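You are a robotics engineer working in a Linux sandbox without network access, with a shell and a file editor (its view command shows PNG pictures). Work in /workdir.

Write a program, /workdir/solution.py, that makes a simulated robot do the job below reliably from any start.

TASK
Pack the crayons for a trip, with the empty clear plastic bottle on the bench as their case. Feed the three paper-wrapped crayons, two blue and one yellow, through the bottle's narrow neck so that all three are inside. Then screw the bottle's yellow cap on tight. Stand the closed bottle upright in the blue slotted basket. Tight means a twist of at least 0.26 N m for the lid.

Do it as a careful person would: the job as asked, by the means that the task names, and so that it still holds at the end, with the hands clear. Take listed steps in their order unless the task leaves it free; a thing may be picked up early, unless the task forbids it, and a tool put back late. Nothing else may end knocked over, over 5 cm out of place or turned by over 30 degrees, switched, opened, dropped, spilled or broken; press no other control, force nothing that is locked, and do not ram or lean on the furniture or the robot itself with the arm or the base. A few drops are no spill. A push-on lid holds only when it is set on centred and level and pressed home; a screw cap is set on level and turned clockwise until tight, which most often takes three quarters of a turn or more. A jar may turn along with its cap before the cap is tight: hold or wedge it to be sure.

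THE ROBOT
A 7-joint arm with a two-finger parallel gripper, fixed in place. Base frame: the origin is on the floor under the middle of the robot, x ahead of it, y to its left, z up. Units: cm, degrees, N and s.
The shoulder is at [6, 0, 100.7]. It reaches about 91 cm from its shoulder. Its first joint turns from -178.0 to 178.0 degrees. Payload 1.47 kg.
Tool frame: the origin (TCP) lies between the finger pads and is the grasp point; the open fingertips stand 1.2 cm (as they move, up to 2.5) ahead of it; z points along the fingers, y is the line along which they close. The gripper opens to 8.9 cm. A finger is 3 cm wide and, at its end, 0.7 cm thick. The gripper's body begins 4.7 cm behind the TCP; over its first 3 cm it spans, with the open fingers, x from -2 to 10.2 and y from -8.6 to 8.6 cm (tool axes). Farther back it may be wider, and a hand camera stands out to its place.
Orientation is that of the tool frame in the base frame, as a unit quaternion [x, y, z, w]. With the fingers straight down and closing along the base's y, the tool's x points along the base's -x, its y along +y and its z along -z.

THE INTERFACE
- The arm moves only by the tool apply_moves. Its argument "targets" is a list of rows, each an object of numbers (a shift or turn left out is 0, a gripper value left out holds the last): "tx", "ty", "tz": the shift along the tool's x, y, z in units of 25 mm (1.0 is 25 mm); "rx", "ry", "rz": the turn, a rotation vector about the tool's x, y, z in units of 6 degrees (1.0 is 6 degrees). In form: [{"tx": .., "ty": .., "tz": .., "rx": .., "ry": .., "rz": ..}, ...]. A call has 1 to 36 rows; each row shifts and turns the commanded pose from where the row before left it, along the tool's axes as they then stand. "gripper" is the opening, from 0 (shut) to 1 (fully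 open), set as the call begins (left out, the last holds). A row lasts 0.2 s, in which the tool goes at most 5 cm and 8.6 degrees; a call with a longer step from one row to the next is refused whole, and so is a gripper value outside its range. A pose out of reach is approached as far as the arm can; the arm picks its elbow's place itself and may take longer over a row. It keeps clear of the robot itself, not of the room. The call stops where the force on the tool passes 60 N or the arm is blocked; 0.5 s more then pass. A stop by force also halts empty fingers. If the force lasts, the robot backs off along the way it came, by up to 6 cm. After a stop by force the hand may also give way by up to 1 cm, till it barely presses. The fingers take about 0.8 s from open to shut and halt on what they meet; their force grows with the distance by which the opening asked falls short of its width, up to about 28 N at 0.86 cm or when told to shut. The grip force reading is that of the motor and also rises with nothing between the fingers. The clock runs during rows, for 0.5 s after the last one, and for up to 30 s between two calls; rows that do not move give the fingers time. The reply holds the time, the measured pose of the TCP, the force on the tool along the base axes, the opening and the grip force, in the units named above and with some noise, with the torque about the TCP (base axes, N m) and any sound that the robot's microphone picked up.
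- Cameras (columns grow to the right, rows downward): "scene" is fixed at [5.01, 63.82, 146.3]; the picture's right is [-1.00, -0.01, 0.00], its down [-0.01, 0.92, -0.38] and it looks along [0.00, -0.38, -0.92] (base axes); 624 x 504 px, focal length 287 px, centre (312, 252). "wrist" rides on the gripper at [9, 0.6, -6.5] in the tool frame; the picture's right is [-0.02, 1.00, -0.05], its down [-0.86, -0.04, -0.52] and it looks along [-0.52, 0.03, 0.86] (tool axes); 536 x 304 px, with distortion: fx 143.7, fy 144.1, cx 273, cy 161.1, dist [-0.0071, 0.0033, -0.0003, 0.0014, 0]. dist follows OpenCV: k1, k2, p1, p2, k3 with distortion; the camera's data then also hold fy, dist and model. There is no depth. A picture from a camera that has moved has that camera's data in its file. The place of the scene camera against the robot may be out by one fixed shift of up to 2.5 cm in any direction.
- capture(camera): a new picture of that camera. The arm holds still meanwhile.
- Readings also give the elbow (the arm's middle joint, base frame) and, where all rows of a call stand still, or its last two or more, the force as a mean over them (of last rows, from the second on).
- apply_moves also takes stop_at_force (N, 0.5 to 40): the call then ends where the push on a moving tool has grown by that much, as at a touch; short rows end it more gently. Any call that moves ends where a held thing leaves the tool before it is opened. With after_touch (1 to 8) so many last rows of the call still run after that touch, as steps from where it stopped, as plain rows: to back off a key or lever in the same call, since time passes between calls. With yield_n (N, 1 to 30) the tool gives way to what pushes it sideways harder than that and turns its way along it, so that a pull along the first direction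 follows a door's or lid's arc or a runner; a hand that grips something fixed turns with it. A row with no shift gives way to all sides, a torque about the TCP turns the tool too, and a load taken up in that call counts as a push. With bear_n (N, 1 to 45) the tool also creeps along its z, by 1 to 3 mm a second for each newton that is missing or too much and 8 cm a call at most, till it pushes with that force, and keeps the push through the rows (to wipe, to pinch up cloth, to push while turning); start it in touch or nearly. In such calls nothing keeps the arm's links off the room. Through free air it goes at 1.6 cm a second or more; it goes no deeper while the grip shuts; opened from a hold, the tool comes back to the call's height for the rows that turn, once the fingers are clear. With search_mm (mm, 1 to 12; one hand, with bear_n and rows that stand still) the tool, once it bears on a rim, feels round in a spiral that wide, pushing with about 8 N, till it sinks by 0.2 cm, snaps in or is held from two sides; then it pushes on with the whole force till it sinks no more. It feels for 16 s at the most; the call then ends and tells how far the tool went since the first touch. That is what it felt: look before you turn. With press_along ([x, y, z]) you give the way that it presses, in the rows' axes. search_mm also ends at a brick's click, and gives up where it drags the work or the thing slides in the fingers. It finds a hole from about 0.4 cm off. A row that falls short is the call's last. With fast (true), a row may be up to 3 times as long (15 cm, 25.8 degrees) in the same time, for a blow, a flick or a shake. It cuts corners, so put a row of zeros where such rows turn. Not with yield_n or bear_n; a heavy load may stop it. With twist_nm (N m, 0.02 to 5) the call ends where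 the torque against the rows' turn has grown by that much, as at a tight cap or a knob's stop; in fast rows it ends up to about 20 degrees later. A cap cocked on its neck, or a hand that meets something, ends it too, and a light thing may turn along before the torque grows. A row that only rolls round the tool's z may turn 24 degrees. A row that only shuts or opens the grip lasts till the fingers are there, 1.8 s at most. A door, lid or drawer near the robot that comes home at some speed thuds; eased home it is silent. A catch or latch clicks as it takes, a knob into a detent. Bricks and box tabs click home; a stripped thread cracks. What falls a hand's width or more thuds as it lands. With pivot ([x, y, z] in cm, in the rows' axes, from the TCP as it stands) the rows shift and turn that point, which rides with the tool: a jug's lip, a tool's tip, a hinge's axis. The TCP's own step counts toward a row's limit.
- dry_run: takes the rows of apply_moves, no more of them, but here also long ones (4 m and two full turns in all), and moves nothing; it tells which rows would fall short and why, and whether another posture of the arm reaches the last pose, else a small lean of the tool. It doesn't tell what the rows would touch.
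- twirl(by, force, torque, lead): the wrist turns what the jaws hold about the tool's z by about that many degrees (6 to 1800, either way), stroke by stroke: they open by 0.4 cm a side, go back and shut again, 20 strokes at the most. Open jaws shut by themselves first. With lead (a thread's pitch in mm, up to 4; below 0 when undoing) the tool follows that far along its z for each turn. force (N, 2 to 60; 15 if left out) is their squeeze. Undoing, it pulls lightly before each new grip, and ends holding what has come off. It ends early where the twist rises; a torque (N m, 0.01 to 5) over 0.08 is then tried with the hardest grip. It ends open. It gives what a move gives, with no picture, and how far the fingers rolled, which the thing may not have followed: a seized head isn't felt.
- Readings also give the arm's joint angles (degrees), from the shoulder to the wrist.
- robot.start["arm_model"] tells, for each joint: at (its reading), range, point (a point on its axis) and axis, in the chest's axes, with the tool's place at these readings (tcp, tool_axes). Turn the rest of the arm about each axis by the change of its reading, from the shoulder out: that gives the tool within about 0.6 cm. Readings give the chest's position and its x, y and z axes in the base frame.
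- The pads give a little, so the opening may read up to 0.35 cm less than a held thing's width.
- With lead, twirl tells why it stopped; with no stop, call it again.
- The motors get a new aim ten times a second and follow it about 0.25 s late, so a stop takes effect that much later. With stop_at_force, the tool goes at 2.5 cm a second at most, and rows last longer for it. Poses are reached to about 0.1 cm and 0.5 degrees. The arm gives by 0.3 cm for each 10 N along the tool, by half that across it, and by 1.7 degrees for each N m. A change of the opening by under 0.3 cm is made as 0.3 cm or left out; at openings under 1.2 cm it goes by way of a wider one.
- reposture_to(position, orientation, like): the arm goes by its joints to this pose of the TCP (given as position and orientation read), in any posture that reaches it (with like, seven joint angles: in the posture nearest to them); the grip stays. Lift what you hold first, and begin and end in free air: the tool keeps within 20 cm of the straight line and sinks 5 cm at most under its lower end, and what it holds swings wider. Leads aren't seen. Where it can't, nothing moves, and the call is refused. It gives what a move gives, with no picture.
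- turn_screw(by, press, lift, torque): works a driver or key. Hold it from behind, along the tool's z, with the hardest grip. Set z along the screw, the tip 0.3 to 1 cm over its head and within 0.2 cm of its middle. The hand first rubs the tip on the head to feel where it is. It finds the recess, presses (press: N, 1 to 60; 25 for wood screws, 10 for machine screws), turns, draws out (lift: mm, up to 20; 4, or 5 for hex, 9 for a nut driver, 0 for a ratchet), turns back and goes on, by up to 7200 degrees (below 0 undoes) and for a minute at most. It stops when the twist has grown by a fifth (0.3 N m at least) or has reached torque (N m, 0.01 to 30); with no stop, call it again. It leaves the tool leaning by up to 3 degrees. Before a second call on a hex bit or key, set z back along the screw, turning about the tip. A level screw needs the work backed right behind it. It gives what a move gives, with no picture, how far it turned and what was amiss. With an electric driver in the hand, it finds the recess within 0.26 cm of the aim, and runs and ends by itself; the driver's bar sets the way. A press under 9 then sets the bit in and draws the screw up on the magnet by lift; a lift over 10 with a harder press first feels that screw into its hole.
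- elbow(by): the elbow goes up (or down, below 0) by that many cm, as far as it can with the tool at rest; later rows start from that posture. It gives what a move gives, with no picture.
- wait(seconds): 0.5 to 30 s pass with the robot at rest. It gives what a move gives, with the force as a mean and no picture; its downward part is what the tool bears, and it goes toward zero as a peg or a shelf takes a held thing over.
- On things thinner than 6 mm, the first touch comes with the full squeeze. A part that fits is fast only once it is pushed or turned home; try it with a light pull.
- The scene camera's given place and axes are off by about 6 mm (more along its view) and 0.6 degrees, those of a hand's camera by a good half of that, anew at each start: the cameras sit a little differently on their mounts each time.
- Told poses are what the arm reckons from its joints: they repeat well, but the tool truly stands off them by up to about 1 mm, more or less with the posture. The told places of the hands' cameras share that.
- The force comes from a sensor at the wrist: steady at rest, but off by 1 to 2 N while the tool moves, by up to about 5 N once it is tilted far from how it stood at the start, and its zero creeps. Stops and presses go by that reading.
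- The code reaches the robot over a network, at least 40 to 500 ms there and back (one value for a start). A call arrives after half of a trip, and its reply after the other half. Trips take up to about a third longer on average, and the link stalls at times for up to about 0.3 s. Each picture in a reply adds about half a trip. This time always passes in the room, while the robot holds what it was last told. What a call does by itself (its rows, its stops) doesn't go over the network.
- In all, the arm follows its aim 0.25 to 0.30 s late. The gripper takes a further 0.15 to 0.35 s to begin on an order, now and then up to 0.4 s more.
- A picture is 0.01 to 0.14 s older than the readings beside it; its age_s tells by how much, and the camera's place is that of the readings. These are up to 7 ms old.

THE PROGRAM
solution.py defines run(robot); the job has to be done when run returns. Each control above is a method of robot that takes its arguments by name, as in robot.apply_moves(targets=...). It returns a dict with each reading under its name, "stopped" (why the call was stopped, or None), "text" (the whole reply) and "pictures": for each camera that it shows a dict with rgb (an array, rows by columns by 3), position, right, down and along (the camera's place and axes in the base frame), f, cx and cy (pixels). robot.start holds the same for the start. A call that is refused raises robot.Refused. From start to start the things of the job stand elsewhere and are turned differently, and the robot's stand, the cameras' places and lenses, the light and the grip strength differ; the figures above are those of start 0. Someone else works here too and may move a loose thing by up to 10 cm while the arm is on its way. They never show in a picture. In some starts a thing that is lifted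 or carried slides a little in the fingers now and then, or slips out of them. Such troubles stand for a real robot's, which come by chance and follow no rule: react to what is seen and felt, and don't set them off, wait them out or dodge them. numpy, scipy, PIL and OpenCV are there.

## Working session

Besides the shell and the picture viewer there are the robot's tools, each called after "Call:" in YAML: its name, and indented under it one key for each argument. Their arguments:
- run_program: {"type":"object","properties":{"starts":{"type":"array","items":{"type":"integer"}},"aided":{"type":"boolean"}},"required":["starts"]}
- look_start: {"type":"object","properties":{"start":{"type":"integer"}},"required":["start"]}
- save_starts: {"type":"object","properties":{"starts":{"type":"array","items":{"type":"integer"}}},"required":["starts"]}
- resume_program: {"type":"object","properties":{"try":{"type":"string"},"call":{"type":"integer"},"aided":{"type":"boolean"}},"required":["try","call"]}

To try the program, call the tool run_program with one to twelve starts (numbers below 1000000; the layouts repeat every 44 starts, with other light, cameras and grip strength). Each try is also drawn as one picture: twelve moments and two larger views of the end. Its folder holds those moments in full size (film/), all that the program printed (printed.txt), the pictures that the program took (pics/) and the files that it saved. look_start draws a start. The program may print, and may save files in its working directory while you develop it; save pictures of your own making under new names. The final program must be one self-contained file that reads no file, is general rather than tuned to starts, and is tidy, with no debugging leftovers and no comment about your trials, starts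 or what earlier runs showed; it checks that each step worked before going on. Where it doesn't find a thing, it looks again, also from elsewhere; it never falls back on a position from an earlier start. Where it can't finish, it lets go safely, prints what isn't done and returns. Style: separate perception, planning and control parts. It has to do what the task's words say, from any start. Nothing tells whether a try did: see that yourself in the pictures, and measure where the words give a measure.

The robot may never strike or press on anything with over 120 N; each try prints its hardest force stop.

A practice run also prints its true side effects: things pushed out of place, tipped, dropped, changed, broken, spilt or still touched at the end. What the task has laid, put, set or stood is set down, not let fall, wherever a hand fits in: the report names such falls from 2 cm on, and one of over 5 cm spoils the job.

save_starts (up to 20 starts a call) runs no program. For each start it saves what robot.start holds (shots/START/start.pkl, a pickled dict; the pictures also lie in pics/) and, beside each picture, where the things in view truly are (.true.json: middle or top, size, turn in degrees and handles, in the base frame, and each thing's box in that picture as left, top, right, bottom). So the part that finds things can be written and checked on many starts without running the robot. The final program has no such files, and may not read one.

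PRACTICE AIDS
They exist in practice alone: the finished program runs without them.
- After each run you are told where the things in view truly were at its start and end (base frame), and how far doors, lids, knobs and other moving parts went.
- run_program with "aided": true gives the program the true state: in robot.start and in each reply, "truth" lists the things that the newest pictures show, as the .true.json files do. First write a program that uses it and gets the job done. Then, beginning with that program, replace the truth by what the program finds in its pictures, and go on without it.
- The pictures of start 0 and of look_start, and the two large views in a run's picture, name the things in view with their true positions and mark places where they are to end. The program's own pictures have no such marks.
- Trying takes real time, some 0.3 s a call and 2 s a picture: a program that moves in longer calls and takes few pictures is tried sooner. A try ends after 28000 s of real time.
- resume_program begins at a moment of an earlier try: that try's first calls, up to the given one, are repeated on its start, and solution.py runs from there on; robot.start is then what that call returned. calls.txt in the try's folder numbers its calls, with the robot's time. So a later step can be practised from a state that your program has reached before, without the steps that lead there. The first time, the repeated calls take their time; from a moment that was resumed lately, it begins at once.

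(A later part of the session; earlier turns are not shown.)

```bash
cd /workdir && cat src/b1_view.py src/b2_find.py src/b3_map.py
```

```text
# ======================================================================================
# Perception
# ======================================================================================

class View:
    """One picture of the hand's camera, with the pose and opening of the hand."""

    def __init__(self, picture, pose, opening, mount):
        self.rgb = np.asarray(picture["rgb"], np.float32)
        self.pose, self.opening, self.mount = pose, opening, mount
        self.focal = np.array([picture["f"], picture.get("fy", picture["f"])])
        self.centre = np.array([picture["cx"], picture["cy"]]) - 0.5
        self.lens = np.array(picture.get("dist", np.zeros(5)), float)
        axes = np.array([picture["right"], picture["down"], picture["along"]]).T
        self.told = Pose(np.array(picture["position"]), Rotation.from_matrix(axes).as_matrix())

    @property
    def camera(self):
        """The told pose of the camera, set right by what is known of its mount's error."""
        return Pose(self.told.position + self.pose.axes @ self.mount[:3],
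                    self.told.axes @ Rotation.from_rotvec(self.mount[3:], degrees=True).as_matrix())

    def project(self, points):
        local = self.camera.to_tool(points)
        x, y = np.moveaxis(local[..., :2] / np.maximum(local[..., 2:], 0.01), -1, 0)
        k1, k2, p1, p2, k3 = self.lens
        r2 = np.minimum(x * x + y * y, np.sum((self.centre / self.focal) ** 2))
        gain = 1 + r2 * (k1 + r2 * (k2 + r2 * k3)) + np.clip(2 * (p1 * y + p2 * x), -0.05, 0.05)
        pixels = np.stack([x * gain + p2 * r2, y * gain + p1 * r2], -1) * self.focal + self.centre
        return np.where(local[..., 2:] > 0.01, np.clip(pixels, -5000, 5000), -5000)

    def rays(self, pixels):
        bent = (np.asarray(pixels, float) - self.centre) / self.focal
        straight = cv2.undistortPoints(bent.reshape(-1, 1, 2), np.eye(3), self.lens)[:, 0]
        rays = np.column_stack([straight, np.ones(len(straight))]) @ self.camera.axes.T
        return (rays / np.linalg.norm(rays, axis=1, keepdims=True)).reshape(*bent.shape[:-1], 3)

    def on_level(self, pixels, z):
        rays, eye = self.rays(pixels), self.camera.position
        return eye + rays * (z - eye[2]) / np.minimum(rays[..., 2:], -0.01)

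    def sample(self, image, points):
        """The image's values where the points appear; NaN where the picture doesn't show them."""
        pixels = self.project(points).astype(np.float32)
        order = pixels.reshape(-1, 2)
        grid = np.resize(order, (len(order) // 1024 + 1, 1024, 2))
        values = cv2.remap(image, grid, None, cv2.INTER_LINEAR, borderValue=(np.nan,) * 3)
        return values.reshape(-1, *image.shape[2:])[:len(order)].reshape(
            pixels.shape[:-1] + image.shape[2:])

    @cached_property
    def hand(self):
        mask = np.zeros(self.rgb.shape[:2], np.uint8)
        for box in gripper_boxes(self.opening) + [-0.2, 0.2]:
            pixels = self.project(self.pose.to_base(list(product(*box)))).astype(np.int32)
            cv2.fillConvexPoly(mask, cv2.convexHull(pixels), 1)
        return mask > 0

    @cached_property
    def colour(self):
        """Lightness, yellowness and greenness on a log scale; all are 0 for the bare bench."""
        red, green, blue = np.moveaxis(np.log(self.rgb + 12), -1, 0)
        colour = np.dstack([(red + green + blue) / 3, (red + green) / 2 - blue, green - red])
        colour[self.hand] = np.nan
        samples = colour[::4, ::4][~self.hand[::4, ::4]]
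        usual = np.median(samples[np.abs(samples[:, 1:]).max(1) < 0.3], 0)
        for spread in (0.15, 0.08):
            usual = np.median(samples[np.abs(samples - usual)[:, 1:].max(1) < spread], 0)
        return colour - usual

    @cached_property
    def tints(self):
        """Lightness and yellowness (blue below 0), with green things faded to shaded bench."""
        light, yellowness, greenness = np.moveaxis(self.colour, -1, 0)
        green = np.maximum(np.minimum(greenness - 0.04, yellowness), 0)
        return np.dstack([light - (light + 0.15) * ramp(green, 0.1, 0.4),
                          yellowness - np.minimum(3 * green, np.maximum(yellowness, 0))])

    def softened(self, z):
        """This view, with its tints no sharper at that height than they would be from afar."""
        view, blur = copy(self), 0.15 * self.focal[0] / abs(self.camera.position[2] - z)
        shown = cv2.GaussianBlur(np.float32(~self.hand), (0, 0), blur)[..., None]
        view.tints = (cv2.GaussianBlur(np.nan_to_num(self.tints), (0, 0), blur)
                      / np.where(self.hand[..., None], np.float32("nan"), shown))
        return view


def calibrate_mount(views):
    """How far the camera sits off its told place, from the outline of the open fingers."""
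    view = copy(views[0])
    grey = np.percentile([each.rgb.mean(2) for each in views], 75, axis=0).astype(np.float32)
    dark, light = np.percentile(grey[view.hand], 15), np.median(grey[~view.hand])
    behind = np.maximum(ndimage.maximum_filter(cv2.blur(grey, (3, 3)), 11), (dark + 2 * light) / 3)
    inside = cv2.resize((grey - dark) / (behind - dark), None, fx=4, fy=4,
                        interpolation=cv2.INTER_CUBIC) < 0.5
    distance = ndimage.distance_transform_edt(~inside) - ndimage.distance_transform_edt(inside)
    distance = cv2.resize(distance / 4, grey.shape[::-1], interpolation=cv2.INTER_AREA)
    outline = np.vstack([np.linspace(*edge, 6) for edge in FINGER_EDGES]) + [0, view.opening / 2, 0]
    outline = view.pose.to_base(np.vstack([outline, outline * [1, -1, 1]]))

    def misfit(mount):
        view.mount = mount
        pixels = view.project(outline).T[::-1]
        return np.r_[ndimage.map_coordinates(distance, pixels, order=1, mode="nearest") / 0.5,
                     mount / 0.35]

    fits = [optimize.least_squares(misfit, [x, y, 0, 0, 0, 0], loss="soft_l1")
            for x, y in product((-0.4, 0.4), repeat=2)]
    return min(fits, key=lambda fit: fit.cost).x


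@dataclass
class Sighting:
    """Where a thing seems to be, how well it matched (0 to 1) and where it was seen from."""
    place: np.ndarray
    score: float
    eye: np.ndarray
    yaw: float = 0.0
    colour: str = "yellow"


def ramp(value, low, high):
    return np.clip((value - low) / (high - low), 0, 1)


def level_grid(view, z, near=None, reach=SEARCH_REACH, step=0.25):
    """Places on a level: those around near, or else all that the view resolves well."""
    if near is None:
        near, reach = view.camera.position, 1.1 * abs(view.camera.position[2] - z)
    return at_height(near, z) + square(reach, step)


def peaks(score, least, apart):
    score = np.nan_to_num(score)
    return (score > least) & (score == ndimage.maximum_filter(score, apart))


def spread_out(places, yaws, along, across):
    """The points at these offsets from each place, for things that point toward the yaws."""
    return (places[..., None, :] + np.ravel(along)[:, None] * heading(yaws)[..., None, :]
            + np.ravel(across)[:, None] * heading(yaws + 90)[..., None, :])


class CrayonPattern:
    """How a lying crayon looks from above: light paper in its shadow, between two wax ends."""

    def __init__(self, colour):
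        self.colour, self.sign = colour, 1 if colour == "yellow" else -1
        self.along, self.across = np.meshgrid(np.arange(-27, 28) * 0.2, np.arange(-6, 7) * 0.2)
        half_width = np.interp(self.along, [-4.7, -4.5, 3.4, 4.5, 4.7], [-0.1, 0.4, 0.4, 0.15, -0.1])
        body = ramp(half_width - np.abs(self.across), -0.1, 0.1)
        wax = body * ramp(np.abs(self.along + 0.7), 3.4, 3.6)
        paper = (body - wax) * np.where(np.abs(self.along + 0.7) < 0.9, 0.4, 1.0)
        shade = cv2.GaussianBlur(body, (0, 0), 3.0) * (1 - body)
        picture = np.dstack([0.3 * paper - 0.4 * shade, self.sign * wax])
        self.judged = np.column_stack([np.abs(self.along.ravel() + 0.7) < 3.1,
                                       np.ones(self.along.size)])
        self.pattern = self._normal(cv2.GaussianBlur(picture, (0, 0), 1.0))

    def _normal(self, patches):
        """Patches of unit strength without their mean and slopes; lightness counts on the paper."""
        patches = patches.reshape(-1, self.along.size, 2) * self.judged
        for trend in (np.ones_like(self.along), self.across, self.along + 0.7):
            trend = trend.reshape(-1, 1) * self.judged
            patches -= trend * (np.einsum("nic,ic->nc", patches, trend) / (trend ** 2).sum(0))[:, None]
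        return patches / np.hypot(np.linalg.norm(patches, axis=1, keepdims=True), 0.3)

    def _hint(self, view, places, yaws):
        """A quick test: whether the paper would be lighter than the bench beside it."""
        along, across = np.meshgrid([-3.5, -2.9, -2.3, 0.8, 1.4, 2.0], [0.0, -0.75, 0.75])
        light = view.sample(view.tints, spread_out(places, yaws, along, across))[..., 0]
        middle, left, right = np.moveaxis(light.reshape(*light.shape[:-1], 3, 2, 3).mean(-1), -2, 0)
        return np.nan_to_num((middle - (left + right) / 2).min(-1), nan=-1)

    def match(self, view, places, yaws):
        patches = view.sample(view.tints, spread_out(places, yaws, self.along, self.across))
        shown = np.isfinite(patches)
        mean = np.nansum(patches, 1, keepdims=True) / np.maximum(shown.sum(1, keepdims=True), 1)
        likeness = (self._normal(np.where(shown, patches, mean)) * self.pattern).sum(1)
        return np.sqrt(np.maximum(likeness, 0).prod(-1)) * (shown.mean((1, 2)) > 0.8)

    def refine(self, view, place, yaw):
        trials = np.array([*product((0, -1, 1), repeat=3), (0, 0, 0)])
        for step in (0.3, 0.3, 0.15, 0.1, 0.05, 0.03):
            places = place + step * (trials[:, :1] * heading(yaw)
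                                     + trials[:, 1:2] * heading(yaw + 90) / 2)
            yaws = np.append(yaw + 10 * step * trials[:-1, 2], yaw + 180) % 360
            scores = self.match(view, places, yaws)
            place, yaw = places[scores.argmax()], yaws[scores.argmax()]
        return Sighting(place, scores.max(), view.camera.position, yaw, self.colour)

    def find(self, view, grid, open_to_view):
        tint = np.nan_to_num(self.sign * view.sample(view.tints, grid)[..., 1])
        tint = cv2.GaussianBlur(tint, (0, 0), 1.2)
        around = np.abs(flat_distance(square(6, 1), 0 * UP) - 5.5) < 0.5
        spots = tint - ndimage.percentile_filter(tint, 75, footprint=around & (np.indices(around.shape).sum(0) % 2 == 0))
        tips, turns = grid[peaks(spots, 0.06, 7) & open_to_view], np.arange(0.0, 360.0, 3.0)
        hints = self._hint(view, tips[:, None] - 3.4 * heading(turns), turns[None])
        best = hints == ndimage.maximum_filter1d(hints, 15, mode="wrap")
        tip, way = np.nonzero(best & (hints > 0) & (hints > 0.4 * hints.max(1, keepdims=True)))
        places, yaws = tips[tip] - 3.4 * heading(turns[way]), turns[way]
        scores = self.match(view, places, yaws)
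        return [self.refine(view, places[index], yaws[index])
                for index in np.argsort(-scores)[:8] if scores[index] > 0.3]


CRAYON_PATTERNS = CrayonPattern("yellow"), CrayonPattern("blue")


@dataclass
class Vessel:
    """An upright round thing: the middle of its foot, and its radii at some heights above it."""
    foot: np.ndarray
    heights: tuple
    radii: tuple

    def outline(self, view):
        rims = self.foot + np.vstack([circle(r) + h * UP for h, r in zip(self.heights, self.radii)])
        ahead = view.camera.to_tool(rims)[:, 2] > 0.01
        return cv2.convexHull(view.project(rims[ahead] if ahead.any() else rims).astype(np.float32))

    def mask(self, view):
        corners = np.round(self.outline(view) * 16).astype(np.int32)
        return cv2.fillConvexPoly(np.zeros(view.hand.shape, np.float32), corners, 1.0, shift=4)

    def distance(self, points):
        rise = points[..., 2] - self.foot[2]
        beside = flat_distance(points, self.foot) - np.interp(rise, self.heights, self.radii)
        above = rise - self.heights[-1]
        return np.where((beside > 0) & (above > 0), np.hypot(beside, above), np.maximum(beside, above))


def find_crayons(view, bench, near=None, screens=()):
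    """The crayons that lie on the bench and aren't behind one of the screens."""
    view, grid = view.softened(bench), level_grid(view, bench + CRAYON_RADIUS, near)
    open_to_view = np.ones(grid.shape[:2], bool)
    for screen in screens:
        open_to_view &= view.sample(screen.mask(view), grid) < 0.5
    found = [seen for pattern in CRAYON_PATTERNS for seen in pattern.find(view, grid, open_to_view)]
    found = sorted((seen for seen in found if seen.score > 0.48), key=lambda seen: -seen.score)
    return [seen for index, seen in enumerate(found)
            if all(crayon_distance(better, seen.place + 3.4 * heading(seen.yaw)) > 0.15
                   for better in found[:index])]


def crayon_distance(crayon, points):
    offsets, way = points - crayon.place, heading(crayon.yaw)
    along = np.clip(offsets @ way, -CRAYON_LENGTH / 2, CRAYON_LENGTH / 2)
    return np.linalg.norm(offsets - along[..., None] * way, axis=-1) - CRAYON_RADIUS


def ring_match(view, places):
    """How well the yellow ring on the bottle's neck matches at these places."""
    offsets = square(2.4, 0.15).reshape(-1, 3)
    offsets = offsets[flat_distance(offsets, 0 * UP) < 2.4]
    pattern = np.exp(-((flat_distance(offsets, 0 * UP) - RING_RADIUS) / 0.3) ** 2)
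    pattern = (pattern - pattern.mean()) / np.linalg.norm(pattern - pattern.mean())
    nearer = 0.19 * heading(bearing(view.camera.position - places.mean(0)))
    tint = np.clip(view.sample(view.tints[..., 1], places[:, None] + nearer + offsets), -0.03, 0.5)
    tint -= tint.mean(1, keepdims=True)
    return np.nan_to_num(tint @ pattern / np.hypot(np.linalg.norm(tint, axis=1), 0.7))


def find_rings(view, height, near=None):
    """The places at this height where the ring on the bottle's neck shows."""
    grid = level_grid(view, height, near, step=0.2)
    tint = np.clip(np.nan_to_num(view.sample(view.tints[..., 1], grid)), 0, 0.3)
    radii = flat_distance(square(2.4, 0.2), 0 * UP)
    pattern = np.exp(-((radii - RING_RADIUS) / 0.3) ** 2)
    response = cv2.filter2D(tint, -1, (pattern - pattern.mean()) / pattern.sum())
    found = []
    for place in grid[peaks(response, 0.03, 11)]:
        for step in (0.15, 0.05, 0.02):
            trials = place + square(2 * step, step).reshape(-1, 3)
            scores = ring_match(view, trials)
            place = trials[scores.argmax()]
        found.append(Sighting(place, scores.max(), view.camera.position))
    return sorted((seen for seen in found if seen.score > 0.5), key=lambda seen: -seen.score)


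def ring_shows(view, ring):
    """Whether the near side of the ring shows at this place; it may be seen edge on."""
    arc = 1.55 * heading(bearing(view.camera.position - ring) + np.linspace(-55, 55, 12))
    places = ring + np.array(list(product((-0.3, 0.0, 0.3), (-0.3, 0.0, 0.3), (-0.15, 0.0, 0.15, 0.3))))
    tint = np.nan_to_num(view.sample(view.tints[..., 1], places[:, None] + arc))
    return tint.min(1).max() > 0.15


def find_caps(view, level, near=None, height=CAP_HEIGHT):
    """The yellow patches that have the outline of the cap, were it standing on this level."""
    yellowness = np.nan_to_num(view.tints[..., 1])
    strength = view.rgb[..., :2].mean(2) * (1 - np.exp(-np.maximum(yellowness, 0)))
    patches, _ = ndimage.label(yellowness > 0.55)
    found = []
    for label, (rows, columns) in enumerate(ndimage.find_objects(patches), 1):
        top, left = max(rows.start - 5, 0), max(columns.start - 5, 0)
        window = np.s_[top:rows.stop + 5, left:columns.stop + 5]
        core = patches[window] == label
        if not 20 < core.sum() < 6000:
            continue
        share = strength[window] / np.median(strength[window][core])
        share = cv2.resize(share * ndimage.binary_dilation(core, iterations=3), None, fx=4, fy=4)
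        pixels = (np.argwhere(share > 0.45)[:, ::-1] - 1.5) / 4 + [left, top]
        middle = view.on_level(pixels.mean(0), level + height / 2)
        place = middle
        for _ in range(2):
            outline = Vessel(at_height(place, level), (0, height), (CAP_RADIUS,) * 2).outline(view)
            corners = np.round(((outline - [left, top]) * 4 + 1.5)).astype(np.int32)
            drawn = cv2.fillConvexPoly(np.zeros(share.shape, np.uint8), corners, 1) > 0
            if drawn.any():
                centre = (np.argwhere(drawn).mean(0)[::-1] - 1.5) / 4 + [left, top]
                place = place + middle - view.on_level(centre, middle[2])
        overlap = (drawn & (share > 0.45)).sum() / (drawn | (share > 0.45)).sum()
        hue = np.median(view.colour[window][core][:, 2]) / np.median(yellowness[window][core])
        if near is None or flat_distance(place, near) < SEARCH_REACH:
            found.append(Sighting(place, overlap * ramp(hue, -0.75, -0.4), view.camera.position))
    return sorted((seen for seen in found if seen.score > 0.7), key=lambda seen: -seen.score)


def find_necks(view, height, capped, near=None):
    """The places of the ring at this height; with the cap on, the two are one yellow patch."""
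    if not capped:
        return find_rings(view, height, near)
    return [replace(seen, place=at_height(seen.place, height))
            for seen in find_caps(view, height - 0.15, near, RING_DEPTH + 0.5)]


def basket_at(place, bench, scale=1.0):
    return Vessel(at_height(place, bench), (0, scale * BASKET_HEIGHT),
                  (scale * BASKET_FOOT_RADIUS, scale * BASKET_RIM_RADIUS))


def find_basket(views, bench, near=None):
    """The cone whose outline best covers the blue of the views, or None."""
    blues = []
    for view in views:
        _, yellowness, greenness = np.moveaxis(np.nan_to_num(view.colour), -1, 0)
        blue = ramp(cv2.blur(np.minimum(-yellowness, greenness + 0.03), (3, 3)), 0.07, 0.17)
        blues.append(np.where(view.hand, np.nan, ndimage.grey_closing(blue, 7) - 0.5))
    if near is None:
        grid = square(120.0, 1.5) + (bench + 0.8 * BASKET_HEIGHT) * UP
        votes = np.nansum([view.sample(blue, grid) for view, blue in zip(views, blues)], 0)
        near = grid.reshape(-1, 3)[ndimage.uniform_filter(votes, 9).argmax()]
    sums = [np.nan_to_num(blue).astype(np.float32).ravel() for blue in blues]

    def cover(guess):
        masks = [basket_at(guess, bench, guess[2] / 20).mask(view).ravel() for view in views]
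        return [np.array([mask @ weights for mask, weights in zip(masks, image)]).sum()
                for image in (sums, map(np.abs, sums))]

    first = np.array([near[0], near[1], 20.0])
    best = optimize.minimize(lambda guess: -cover(guess)[0], first, method="Nelder-Mead", options={
        "initial_simplex": np.vstack([first, first + 2 * np.eye(3)]), "xatol": 0.15, "fatol": 50}).x
    gain, area = cover(best)
    if gain < 0.6 * area or area < 1000 or abs(best[2] / 20 - 1) > 0.2:
        return None
    return basket_at(best, bench, max(best[2] / 20, 1.0))


def agree(one, other):
    """Whether two sightings from different places can be of the same thing."""
    return (flat_distance(one.place, other.place) < 2.2 and one.colour == other.colour
            and abs((one.yaw - other.yaw + 90) % 180 - 90) < 8)


def merge(sightings):
    """Joins what several views show into one sighting each, where their rays cross."""
    groups = []
    for seen in sorted(sightings, key=lambda seen: -seen.score):
        matching = [group for group in groups if agree(seen, group[0])
                    and all(np.any(seen.eye != member.eye) for member in group)]
        if matching:
            min(matching, key=lambda group: flat_distance(seen.place, group[0].place)).append(seen)
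        else:
            groups.append([seen])
    merged = []
    for group in groups:
        best = group[0]
        normal, right = 0.002 * np.eye(3), 0.002 * best.place
        for seen in group:
            ray = (seen.place - seen.eye) / np.linalg.norm(seen.place - seen.eye)
            weight = (seen.score / best.score) ** 4 * (np.eye(3) - np.outer(ray, ray))
            normal, right = normal + weight, right + weight @ seen.place
        score = np.average([*(seen.score for seen in group), 0.4, 0.4][:3], weights=[3, 2, 1])
        merged.append(replace(best, place=np.linalg.solve(normal, right), score=score))
    return sorted(merged, key=lambda seen: -seen.score)


class ClutterMap:
    """Where other things stand: the space through which hardly a view shows bare bench."""
    STEP = 1.25

    def __init__(self, views, bench, shoulder, known):
        middle = np.mean([view.camera.position for view in views], 0)
        ground = at_height(middle, bench + 1.8) + square(75.0, self.STEP)
        points = ground[:, :, None] + np.arange(19)[:, None] * self.STEP * UP
        looks, bare = np.zeros((2, *points.shape[:3]))
        for view in views:
            values = view.sample(self._bare(view), points)
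            looks += np.isfinite(values)
            bare += values > 0.5
        filled = (looks > 1) & (bare < 0.2 * looks) & (flat_distance(points, shoulder) > STAND_RADIUS)
        filled = ndimage.binary_propagation(filled & (points[..., 2] < bench + 3), mask=filled)
        for vessel in known:
            filled &= vessel.distance(points) > 2.0
        filled = np.pad(filled, ((0, 0), (0, 0), (0, 6)))
        self.corner = points[0, 0, 0]
        self.distances = (ndimage.distance_transform_edt(~filled)
                          - ndimage.distance_transform_edt(filled) + filled - 0.5) * self.STEP

    @staticmethod
    def _bare(view):
        light, yellowness, greenness = np.moveaxis(cv2.GaussianBlur(view.colour, (3, 3), 1), -1, 0)
        rough = cv2.GaussianBlur(np.abs(light - cv2.GaussianBlur(light, (7, 7), 3)), (5, 5), 2)
        bare = ((np.abs(greenness + 0.6 * yellowness) < 0.1) & (np.abs(yellowness) < 0.4)
                & (light > -0.7) & (rough < 0.035))
        return np.where(np.isnan(rough), np.nan, bare).astype(np.float32)

    def distance(self, points):
        indices = np.moveaxis((points - self.corner) / self.STEP, -1, 0)
        above = np.maximum(indices[2] - self.distances.shape[2] + 1, 0) * self.STEP
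        return ndimage.map_coordinates(self.distances, indices, order=1, mode="nearest") + above


def find_bare_places(views, bench):
    """Places where the bench is bare, and how far each is from its edge or from anything on it.

    Seen from all sides, the bench is smooth, and it is lighter and warmer in hue than the floor.
    """
    grid = at_height(np.mean([view.camera.position for view in views], 0), bench) + square(55.0, 1.0)
    colours = [view.sample(cv2.GaussianBlur(view.colour, (5, 5), 2), grid) for view in views]
    colour = np.ma.median(np.ma.masked_invalid(colours), 0).filled(-1)
    slope = np.linalg.norm([weight * ndimage.gaussian_gradient_magnitude(colour[..., index], 1.0)
                            for index, weight in enumerate((1, 2, 2))], axis=0)
    room = ndimage.distance_transform_edt((slope < 0.028) & (np.abs(colour) < [0.45, 0.2, 0.15]).all(-1))
    regions, count = ndimage.label(room > 2)
    labels, warmth = np.arange(1, count + 1), colour @ [0.3, 1.0, -1.0]
    sizes, means = np.bincount(regions.ravel())[1:], np.array(ndimage.mean(warmth, regions, labels))
    least = max([0.02, *(means[np.argsort(sizes * means)[-1:]] - 0.06)])
    bare = np.isin(regions, labels[(sizes > 150) & (means > least)])
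    return np.column_stack([grid[bare], room[bare]])


@dataclass
class Scene:
    """What is known of the bench and the things on it; None for a thing that isn't found."""
    bench: float
    bare: np.ndarray
    basket: Vessel
    ring: np.ndarray
    cap: np.ndarray
    crayons: list = ()
    clutter: ClutterMap = None

    @property
    def mouth(self):
        return self.ring + RING_DEPTH * UP

    @property
    def bottle(self):
        if self.ring is None:
            return None
        top = self.mouth[2] - self.bench
        return Vessel(at_height(self.ring, self.bench), (0, top - 6.5, top - 2, top),
                      (BOTTLE_RADIUS, BOTTLE_RADIUS, CAP_RADIUS, CAP_RADIUS))

    @property
    def vessels(self):
        return [vessel for vessel in (self.basket, self.bottle) if vessel]


def best_place(sightings):
    merged = merge(sightings)
    return merged[0].place if merged else None


def read_scene(views, shoulder, capped, bench=None):
    """Finds all the things in the views of a survey, and the bench's height unless it is given."""
    if bench is None:
        caps = merge(seen for view in views for seen in find_caps(view, BENCH_HEIGHT))
        bench = caps[0].place[2] - CAP_HEIGHT / 2 if caps and caps[0].score > SURE else BENCH_HEIGHT
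    ring_height = bench + BOTTLE_HEIGHT - RING_DEPTH
    ring = best_place(seen for view in views for seen in find_necks(view, ring_height, capped))
    cap = None if capped else best_place(seen for view in views for seen in find_caps(view, bench))
    scene = Scene(bench, find_bare_places(views, bench), find_basket(views, bench), ring, cap)
    scene.clutter = ClutterMap(views, bench, shoulder, scene.vessels)
    scene.crayons = merge(seen for view in views if view.camera.position[2] < bench + 48
                          for seen in find_crayons(view, bench, screens=scene.vessels))[:6]
    return scene
```

```bash
cd /workdir && cat src/c1_kin.py src/c2_plan.py exp/dev.py
```

```text
# ======================================================================================
# Planning
# ======================================================================================

class Kinematics:
    """Forward and inverse kinematics of the arm, for many postures at once."""

    def __init__(self, start):
        model = start["arm_model"]
        chest, axes = np.array(start["chest position"]), np.array(start["chest axes"])
        self.rest = np.array(model["at"])
        self.low, self.high = np.array(model["range"]).T + [[6.0], [-6.0]]
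        self.points = chest + np.array(model["point"]) @ axes
        self.axes = np.array(model["axis"]) @ axes
        self.tool = Pose(chest + np.array(model["tcp"]) @ axes,
                         (np.array(model["tool_axes"]) @ axes).T)
        self.shoulder = self.points[0]

    def forward(self, postures):
        """The tool's position and axes, and a point on each joint's axis and that axis."""
        angles = np.radians(np.atleast_2d(postures) - self.rest)
        rotation, shift = Rotation.identity(len(angles)), np.zeros((len(angles), 3))
        points, axes = [], []
        for angle, point, axis in zip(angles.T, self.points, self.axes):
            points.append(rotation.apply(point) + shift)
            axes.append(rotation.apply(axis))
            rotation = rotation * Rotation.from_rotvec(angle[:, None] * axis)
            shift = points[-1] - rotation.apply(point)
        return (rotation.apply(self.tool.position) + shift, rotation.as_matrix() @ self.tool.axes,
                np.stack(points, 1), np.stack(axes, 1))

    def solve(self, poses, seeds=None):
        """Postures for the poses, elbow up unless seeds say otherwise, and which are reached."""
        places = np.array([pose.position for pose in poses])
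        frames = np.array([pose.axes for pose in poses])
        postures = self._elbow_up(places, frames) if seeds is None else np.array(seeds, float)
        home = postures.copy()
        for step in range(40):
            place, frame, points, axes = self.forward(postures)
            twist = Rotation.from_matrix(frames @ frame.transpose(0, 2, 1)).as_rotvec()
            error = np.hstack([(places - place) / 30, twist])
            jacobian = np.concatenate([np.cross(axes, place[:, None] - points) / 30, axes], 2)
            pull = np.radians(home - postures) * [0, 0, 1, 0, 0.3, 0, 0] * (0.3 if step < 25 else 0)
            rest = error - np.einsum("nji,nj->ni", jacobian, pull)
            gram = jacobian.transpose(0, 2, 1) @ jacobian + 0.003 * np.eye(6)
            change = np.degrees(pull + (jacobian @ np.linalg.solve(gram, rest[..., None]))[..., 0])
            change /= np.maximum(1, np.abs(change).max(1, keepdims=True) / 20)
            postures[:, :6] = np.clip(postures + change, self.low, self.high)[:, :6]
            postures[:, 6] += change[:, 6]
        if seeds is None:
            postures[:, 6] = (postures[:, 6] + 180) % 360 - 180
        reached = ((np.linalg.norm(error, axis=1) < 0.005)
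                   & (postures[:, 6] > self.low[6]) & (postures[:, 6] < self.high[6]))
        return postures, reached

    def _elbow_up(self, places, frames):
        wrists = places - 25 * frames[:, :, 2] - self.shoulder
        postures = np.tile([0.0, 10.0, 0.0, 95.0, 0.0, 70.0, 0.0], (len(places), 1))
        postures[:, 0] = np.degrees(np.arctan2(wrists[:, 1], wrists[:, 0]))
        left = Rotation.from_matrix(self.forward(postures)[1].transpose(0, 2, 1) @ frames).as_quat()
        postures[:, 6] = np.degrees(2 * np.arctan2(left[:, 2], left[:, 3]))
        return postures


def surface_points(boxes, spacing):
    points = []
    for box in boxes:
        steps = [np.linspace(low, high, int((high - low) / spacing) + 2) for low, high in box]
        grid = np.stack(np.meshgrid(*steps, indexing="ij"), -1).reshape(-1, 3)
        points.append(grid[np.isclose(grid[:, :, None], box).any((1, 2))])
    return np.vstack(points)


def hand_points(opening):
    """Points all over the hand in the tool frame: gripper, body, wrist, camera and fittings."""
    body = [circle(1.0, 16) * [depth, width, 0] + z * UP for z, depth, width in (
        (-5, 3.3, 5.5), (-8, 3.6, 5.6), (-12, 3.8, 5.5), (-15.5, 3.9, 5.0), (-19, 3.9, 3.9),
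        (-22, 3.9, 3.9), (-25, 3.9, 3.9), (-28, 3.9, 3.9), (-31, 3.5, 3.5))]
    fittings = np.array([[(7.6, 11.6), (-1.6, 1.6), (-10.7, -6.5)],
                         [(3.8, 8.0), (-0.5, 0.5), (-13.0, -10.5)],
                         [(-6.0, -3.7), (-1.6, 1.6), (-12.8, -9.0)],
                         [(-0.9, 0.9), (-5.6, -3.8), (-18.6, -16.5)]])
    return np.vstack([surface_points(gripper_boxes(opening), 2.9), *body,
                      surface_points(fittings, 2.9)])


@dataclass
class Option:
    """One way to do a step: the poses that the hand passes, its cost, and what it stands for."""
    poses: list
    cost: float = 0.0
    label: object = None
    way_in: list = None
    posture: np.ndarray = None


class Planner:
    """Picks the option that the arm can follow best without coming near to other things."""
    FREE_AIR = 30.0

    def __init__(self, kinematics):
        self.kinematics = kinematics

    def _rate(self, scene, options, posture, points):
        """The options that are in reach, best first, each with its cost with and without risk."""
        stages, reached, rated = [], True, []
        for poses in zip(*(option.poses for option in options)):
            postures, solved = self.kinematics.solve(poses, stages[-1] if stages else None)
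            stages.append(postures)
            reached &= solved
        for option, *postures in compress(zip(options, *stages), np.atleast_1d(reached)):
            swept, postures = np.vstack([pose.to_base(points) for pose in option.poses]), np.array(postures)
            cost = option.cost + self._strain(postures) + np.abs(postures[0] - posture).max() / 400
            rated.append((cost + self._risk(scene, swept, postures), cost, option, postures, swept))
        return sorted((row for row in rated if row[0] < 100), key=lambda row: row[0])

    def choose_path(self, scene, options, posture, points):
        """The best of options that begin where the hand is, or None."""
        rated = self._rate(scene, options, posture, points)
        return replace(rated[0][2], cost=rated[0][0]) if rated else None

    def choose(self, scene, options, posture, points):
        """The best option for a hand made of these points, or None.

        It comes with the poses that lead to it from free air, and the posture for the first.
        """
        best = Option([], 100.0)
        for least, cost, option, postures, swept in self._rate(scene, options, posture, points)[:40]:
            if least > best.cost - 0.3:
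                break
            for way, entry, detour in self._ways_in(scene, option.poses[0], postures[0], points):
                corners = [pose.to_base(points) for pose in (*way, option.poses[0])]
                passed = [swept, *np.linspace(*corners[:2], 16), *np.linspace(*corners[1:], 4)]
                total = cost + detour + self._strain(entry[None]) + self._risk(
                    scene, np.vstack(passed), np.vstack([postures, np.linspace(entry, postures[0], 4)]))
                if total < best.cost:
                    best = replace(option, cost=total, way_in=way, posture=entry)
        return best if best.poses else None

    def _ways_in(self, scene, pose, posture, points):
        """Ways down from free air, on a slant or with a last step sideways, that are in reach."""
        lowest = pose.to_base(points[points[:, 2] < FINGER_REACH + 0.1])[:, 2].min()
        rise = max(scene.bench + self.FREE_AIR - lowest, 0)
        inward = heading(bearing(self.kinematics.shoulder - pose.position))
        backward = -at_height(pose.axes[:, 2], 0)
        bends = [(slant, 0 * UP) for slant in (0 * UP, 0.3 * inward, 0.6 * inward, 0.5 * backward,
                                               1.2 * backward)]
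        bends += [(0 * UP, step * way) for step, way in product((3.0, 8.0), heading(YAWS[::3]))]
        ways = [[pose.shifted(step + rise * (UP + slant)), pose.shifted(step)] for slant, step in bends]
        detours = [np.linalg.norm(slant) + np.linalg.norm(step) / 8 for slant, step in bends]
        entries, reached = self.kinematics.solve([way[0] for way in ways], [posture] * len(ways))
        return compress(zip(ways, entries, detours), reached)

    def _strain(self, postures):
        """A cost for postures near a joint's limit, or with a straight elbow or wrist."""
        spare = np.minimum(postures - self.kinematics.low, self.kinematics.high - postures).min(1)
        return (2 * ramp(spare, 15, 0) + 2 * ramp(postures[:, 3], 45, 15)
                + 6 * ramp(np.abs(postures[:, 5]), 25, 5)).max()

    def _risk(self, scene, points, postures):
        """A cost for coming near to things with these points and the forearm; 100 for a touch."""
        joints = self.kinematics.forward(postures)[2]
        forearm = np.linspace(joints[:, 3], joints[:, 5], 8).reshape(-1, 3)

        def gap(thing, of=points):
            return min(thing.distance(of).min(), thing.distance(forearm).min() - FOREARM_RADIUS)

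        risk = 100 * (min(points[:, 2].min() + 0.1, forearm[:, 2].min() - FOREARM_RADIUS) < scene.bench)
        links = np.vstack([forearm, (joints[:, 1] + joints[:, 3]) / 2])
        stand = min(flat_distance(links, STAND_POLE).min() - FOREARM_RADIUS,
                    flat_distance(points, STAND_POLE).min() - 2,
                    flat_distance(points, self.kinematics.shoulder).min() - COLUMN_RADIUS - 3)
        risk += np.interp(stand, [0.0, 2.0, 6.0], [100, 5, 0])
        if scene.bottle:
            risk += np.interp(gap(scene.bottle), [0.3, 1.0, 2.0, 5.0], [100, 8, 2, 0])
        if scene.basket:
            risk += np.interp(gap(scene.basket), [0.0, 0.6, 1.5, 4.0], [100, 6, 1, 0])
        high = points[:, 2] > scene.bench + 7
        risk += np.interp(gap(scene.clutter, points[high]), [-3.0, -1.0, 1.0, 4.0], [100, 12, 2, 0])
        low = points[~high]
        if len(low):
            risk += 8 * ramp(scene.clutter.distance(low), 1.0, -2.0).max() ** 2
            gaps = [crayon_distance(seen, low).min() for seen in scene.crayons if seen.score > SURE]
            if scene.cap is not None:
                gaps.append(np.linalg.norm(low - scene.cap, axis=1).min() - CAP_RADIUS)
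            risk += 6 * ramp(min(gaps, default=1.0), 0.9, 0.2)
        return risk

    def waypoints(self, scene, posture, option, points):
        """Poses and postures for a swing to the entry, raised wherever the hand would dip."""
        count = int(np.abs(option.posture - posture)[:6].max() / 50) + 2
        postures = np.linspace(posture, option.posture, count + 1)[1:-1]
        poses = [Pose(*pose) for pose in zip(*self.kinematics.forward(postures)[:2])]
        dips = np.array([scene.bench + self.FREE_AIR - pose.to_base(points)[:, 2].min()
                         for pose in poses])
        raised = [pose.shifted(max(dip, 0) * UP) for pose, dip in zip(poses, dips)]
        postures, reached = self.kinematics.solve(raised, postures)
        return [*compress(zip(raised, postures), reached & (dips > 1.5)),
                (option.way_in[0], option.posture)]


def survey_poses(shoulder, shift):
    """Poses high over the bench from which the camera looks down on all that is in reach."""
    arcs = ((46.0, 124.0, 25.0, np.linspace(102, -23, 6)), (36.0, 108.0, 20.0, np.linspace(-15, 100, 6)),
            (62.0, 108.0, 30.0, np.linspace(103, -11, 7)))
    return [Pose(at_height(shoulder + (radius + abs(shift) / 2) * heading(azimuth + shift), height),
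                 hand_axes(azimuth + 3 * shift, pitch))
            for radius, height, pitch, azimuths in arcs for azimuth in azimuths]


YAWS = np.arange(0.0, 360.0, 15.0)
HOVER = 4.0


def pinch_pose(place, yaw, pitch):
    """The pose in which the lowest edge or corner of the fingers is at this place."""
    corner = np.array([-FINGER_HALF_WIDTH * np.sign(pitch), 0.0, FINGER_REACH])
    return Pose.placing(corner, place, hand_axes(yaw, pitch))


@dataclass
class CrayonGrasp:
    """A pinch behind a crayon's middle, with the fingers leaning toward its free end."""
    flip: int
    pitch: float
    offset: float
    skew: float

    @property
    def final(self):
        """Whether the crayon can go into the bottle from this hold, or has to be laid down again."""
        return abs(self.skew) <= 20 and self.pitch >= 20 and self.offset > 1

    @property
    def cost(self):
        return (abs(self.pitch - 35) / 15 + abs(self.offset - 2.0) / 2 + 0.3 * self.flip
                + abs(self.skew) / 8 + (0 if self.final else 4))

    def pose(self, crayon, bench):
        yaw = crayon.yaw + 180 * self.flip
        place = at_height(crayon.place - self.offset * heading(yaw), bench)
        return pinch_pose(place, yaw + self.skew, self.pitch)


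@dataclass
class CapGrasp:
    """A pinch across the cap; it can be screwed on only from a hold straight from above."""
    yaw: float
    pitch: float

    @property
    def final(self):
        return self.pitch == 0

    @property
    def cost(self):
        return 0 if self.final else 4 + abs(self.pitch) / 50

    def pose(self, cap, bench):
        back = np.sign(self.pitch) * np.interp(abs(self.pitch), [12, 25, 50], [1.3, 0.5, 0.0])
        return pinch_pose(at_height(cap - back * heading(self.yaw), bench + 0.2), self.yaw, self.pitch)


CRAYON_GRASPS = [CrayonGrasp(flip, pitch, offset, skew) for flip, pitch, offset, skew in product(
    (0, 1), (0.0, 12.0, 25.0, 35.0, 45.0, 55.0), (2.0, 0.0, -2.0), (0, -20, 20, -40, 40, -60, 60))]
CAP_GRASPS = [CapGrasp(*angles) for angles in product(YAWS, (0.0, -6.0, 6.0, -12.0, 12.0, 25.0, 38.0, 50.0))]


def free_spots(scene, shoulder, near):
    """Roomy places on the bench, in easy reach and best near this place, with their costs."""
    places, bare = scene.bare[:, :3], scene.bare[:, 3]
    room = [scene.clutter.distance(places + 2 * UP) + 3, scene.clutter.distance(places + 16 * UP)]
    room += [vessel.distance(places + 14 * UP) for vessel in scene.vessels]
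    room += [crayon_distance(seen, places) for seen in scene.crayons if seen.score > SURE]
    room += [] if scene.cap is None else [flat_distance(places, scene.cap) - 3]
    costs = (np.interp(bare, [2, 4, 6], [8, 1.5, 0]) + np.interp(np.min(room, 0), [3, 8, 14], [30, 4, 0])
             + np.interp(flat_distance(places, shoulder), [25, 39, 47, 60, 90], [10, 0, 0, 10, 60])
             + flat_distance(places, near) / 15)
    spots = []
    for place, cost in zip(places[np.argsort(costs)], np.sort(costs)):
        if len(spots) < 10 and all(flat_distance(place, other) > 3.5 for other, _ in spots):
            spots.append((place, cost))
    return spots


def stow_paths(scene, shoulder, pose, foot):
    """Paths for a bottle that hangs from the hand: up, over the basket's rim and down inside.

    High up the arm doesn't reach far, so there the hand leans back and the foot swings out.
    """
    def standing(place, height, lean):
        axes = hand_axes(bearing(place - shoulder), lean)
        return Pose.placing(foot, at_height(place, scene.bench + height), axes)

    basket, options = scene.basket, []
    for above, lean, inward in product((3.0, 6.0), (8.0, 14.0, 20.0, 26.0, 32.0), (0.0, 1.0, 2.0)):
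        goal = basket.foot - inward * heading(bearing(basket.foot - shoulder))
        height = basket.heights[-1] + above
        corners = [standing(pose.to_base(foot), height, min(lean, 14.0)), standing(goal, height, lean),
                   standing(goal, 2.0, 0.0)]
        poses = [*poses_between(pose, corners[0], 5)[1:], *poses_between(*corners[:2], 9)[1:],
                 *poses_between(*corners[1:], 4)[1:]]
        options.append(Option(poses, above / 10 + lean / 15 + inward, corners))
    return options


def poses_between(first, last, count):
    twist = Rotation.from_matrix(first.axes.T @ last.axes).as_rotvec()
    return [Pose(first.position + share * (last.position - first.position),
                 first.axes @ Rotation.from_rotvec(share * twist).as_matrix())
            for share in np.linspace(0, 1, count)]




# ---- development wrapper ----
import pickle, builtins, time as _time, traceback, inspect
np.set_printoptions(precision=2, suppress=True, linewidth=200)
LOG = open('log.txt', 'w')
def log(*a): builtins.print(*[np.round(x, 2) if isinstance(x, float) else x for x in a], file=LOG, flush=True)
class Spy:
    def __init__(s, robot):
        s.r = robot; s.start = robot.start; s.Refused = robot.Refused; s.last = robot.start; s.shots = []; s.n = 0; s.truth = []; s.pic = 0
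    def where(s):
        return '>'.join(f.function for f in inspect.stack(0)[2:6][::-1] if f.function not in ('run', '_run', 'attempt', 'do', '<listcomp>', '<module>', 'main'))
    def __getattr__(s, name):
        def call(**kw):
            try: r = getattr(s.r, name)(**kw)
            except s.r.Refused as e:
                log('REFUSED', s.where(), name, e); raise
            s.n += 1
            if name == 'capture':
                s.pic += 1; s.truth = r.get('truth') or []
                s.shots.append({**{k: v for k, v in s.last.items() if k != 'pictures'}, **r, 'tag': s.where(), 'n': s.n})
                if 'survey' not in s.where(): log('%3d' % s.n, '   shot', len(s.shots) - 1, s.where(), s.held())
            else:
                s.last = r
                extra = [l for l in r['text'].split('\n') if l.split(':')[0] not in ('time', 'position', 'orientation', 'ft_force', 'moment', 'opening', 'gripper_force', 'joint angles', 'elbow', 'chest position', 'chest axes') and not l.startswith(('joints allow', 'mean force'))]
                if 'survey' not in s.where() or r['stopped']:
                    log('%3d' % s.n, r['time'], s.where(), np.array(r['position']), 'F', np.array(r['ft_force']).round(1), 'Mz', r['moment'][2], 'op', r['opening'], 'q' + str(np.array(r['joint angles']).astype(int)) if name == 'reposture_to' else '', ' | '.join(extra)[:160])
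            return r
        return call
    def held(s):
        P = Pose(np.array(s.last['position']), Rotation.from_quat(s.last['orientation']).as_matrix()); out = ''
        for t in s.truth:
            if t['name'] in ('crayon', 'lid') and np.linalg.norm(P.to_tool(t['centre'])) < 6: out += ' HELD %s %s tilt %s' % (t['name'], P.to_tool(t['centre']), t['tilt'])
        return out
_run = run
def run(robot):
    global SPY
    SPY = Spy(robot); t0 = _time.process_time()
    try: _run(SPY)
    except Exception: log(traceback.format_exc()); raise
    finally:
        log('cpu', _time.process_time() - t0)
        pickle.dump(SPY.shots, open('shots.pkl', 'wb'))
```

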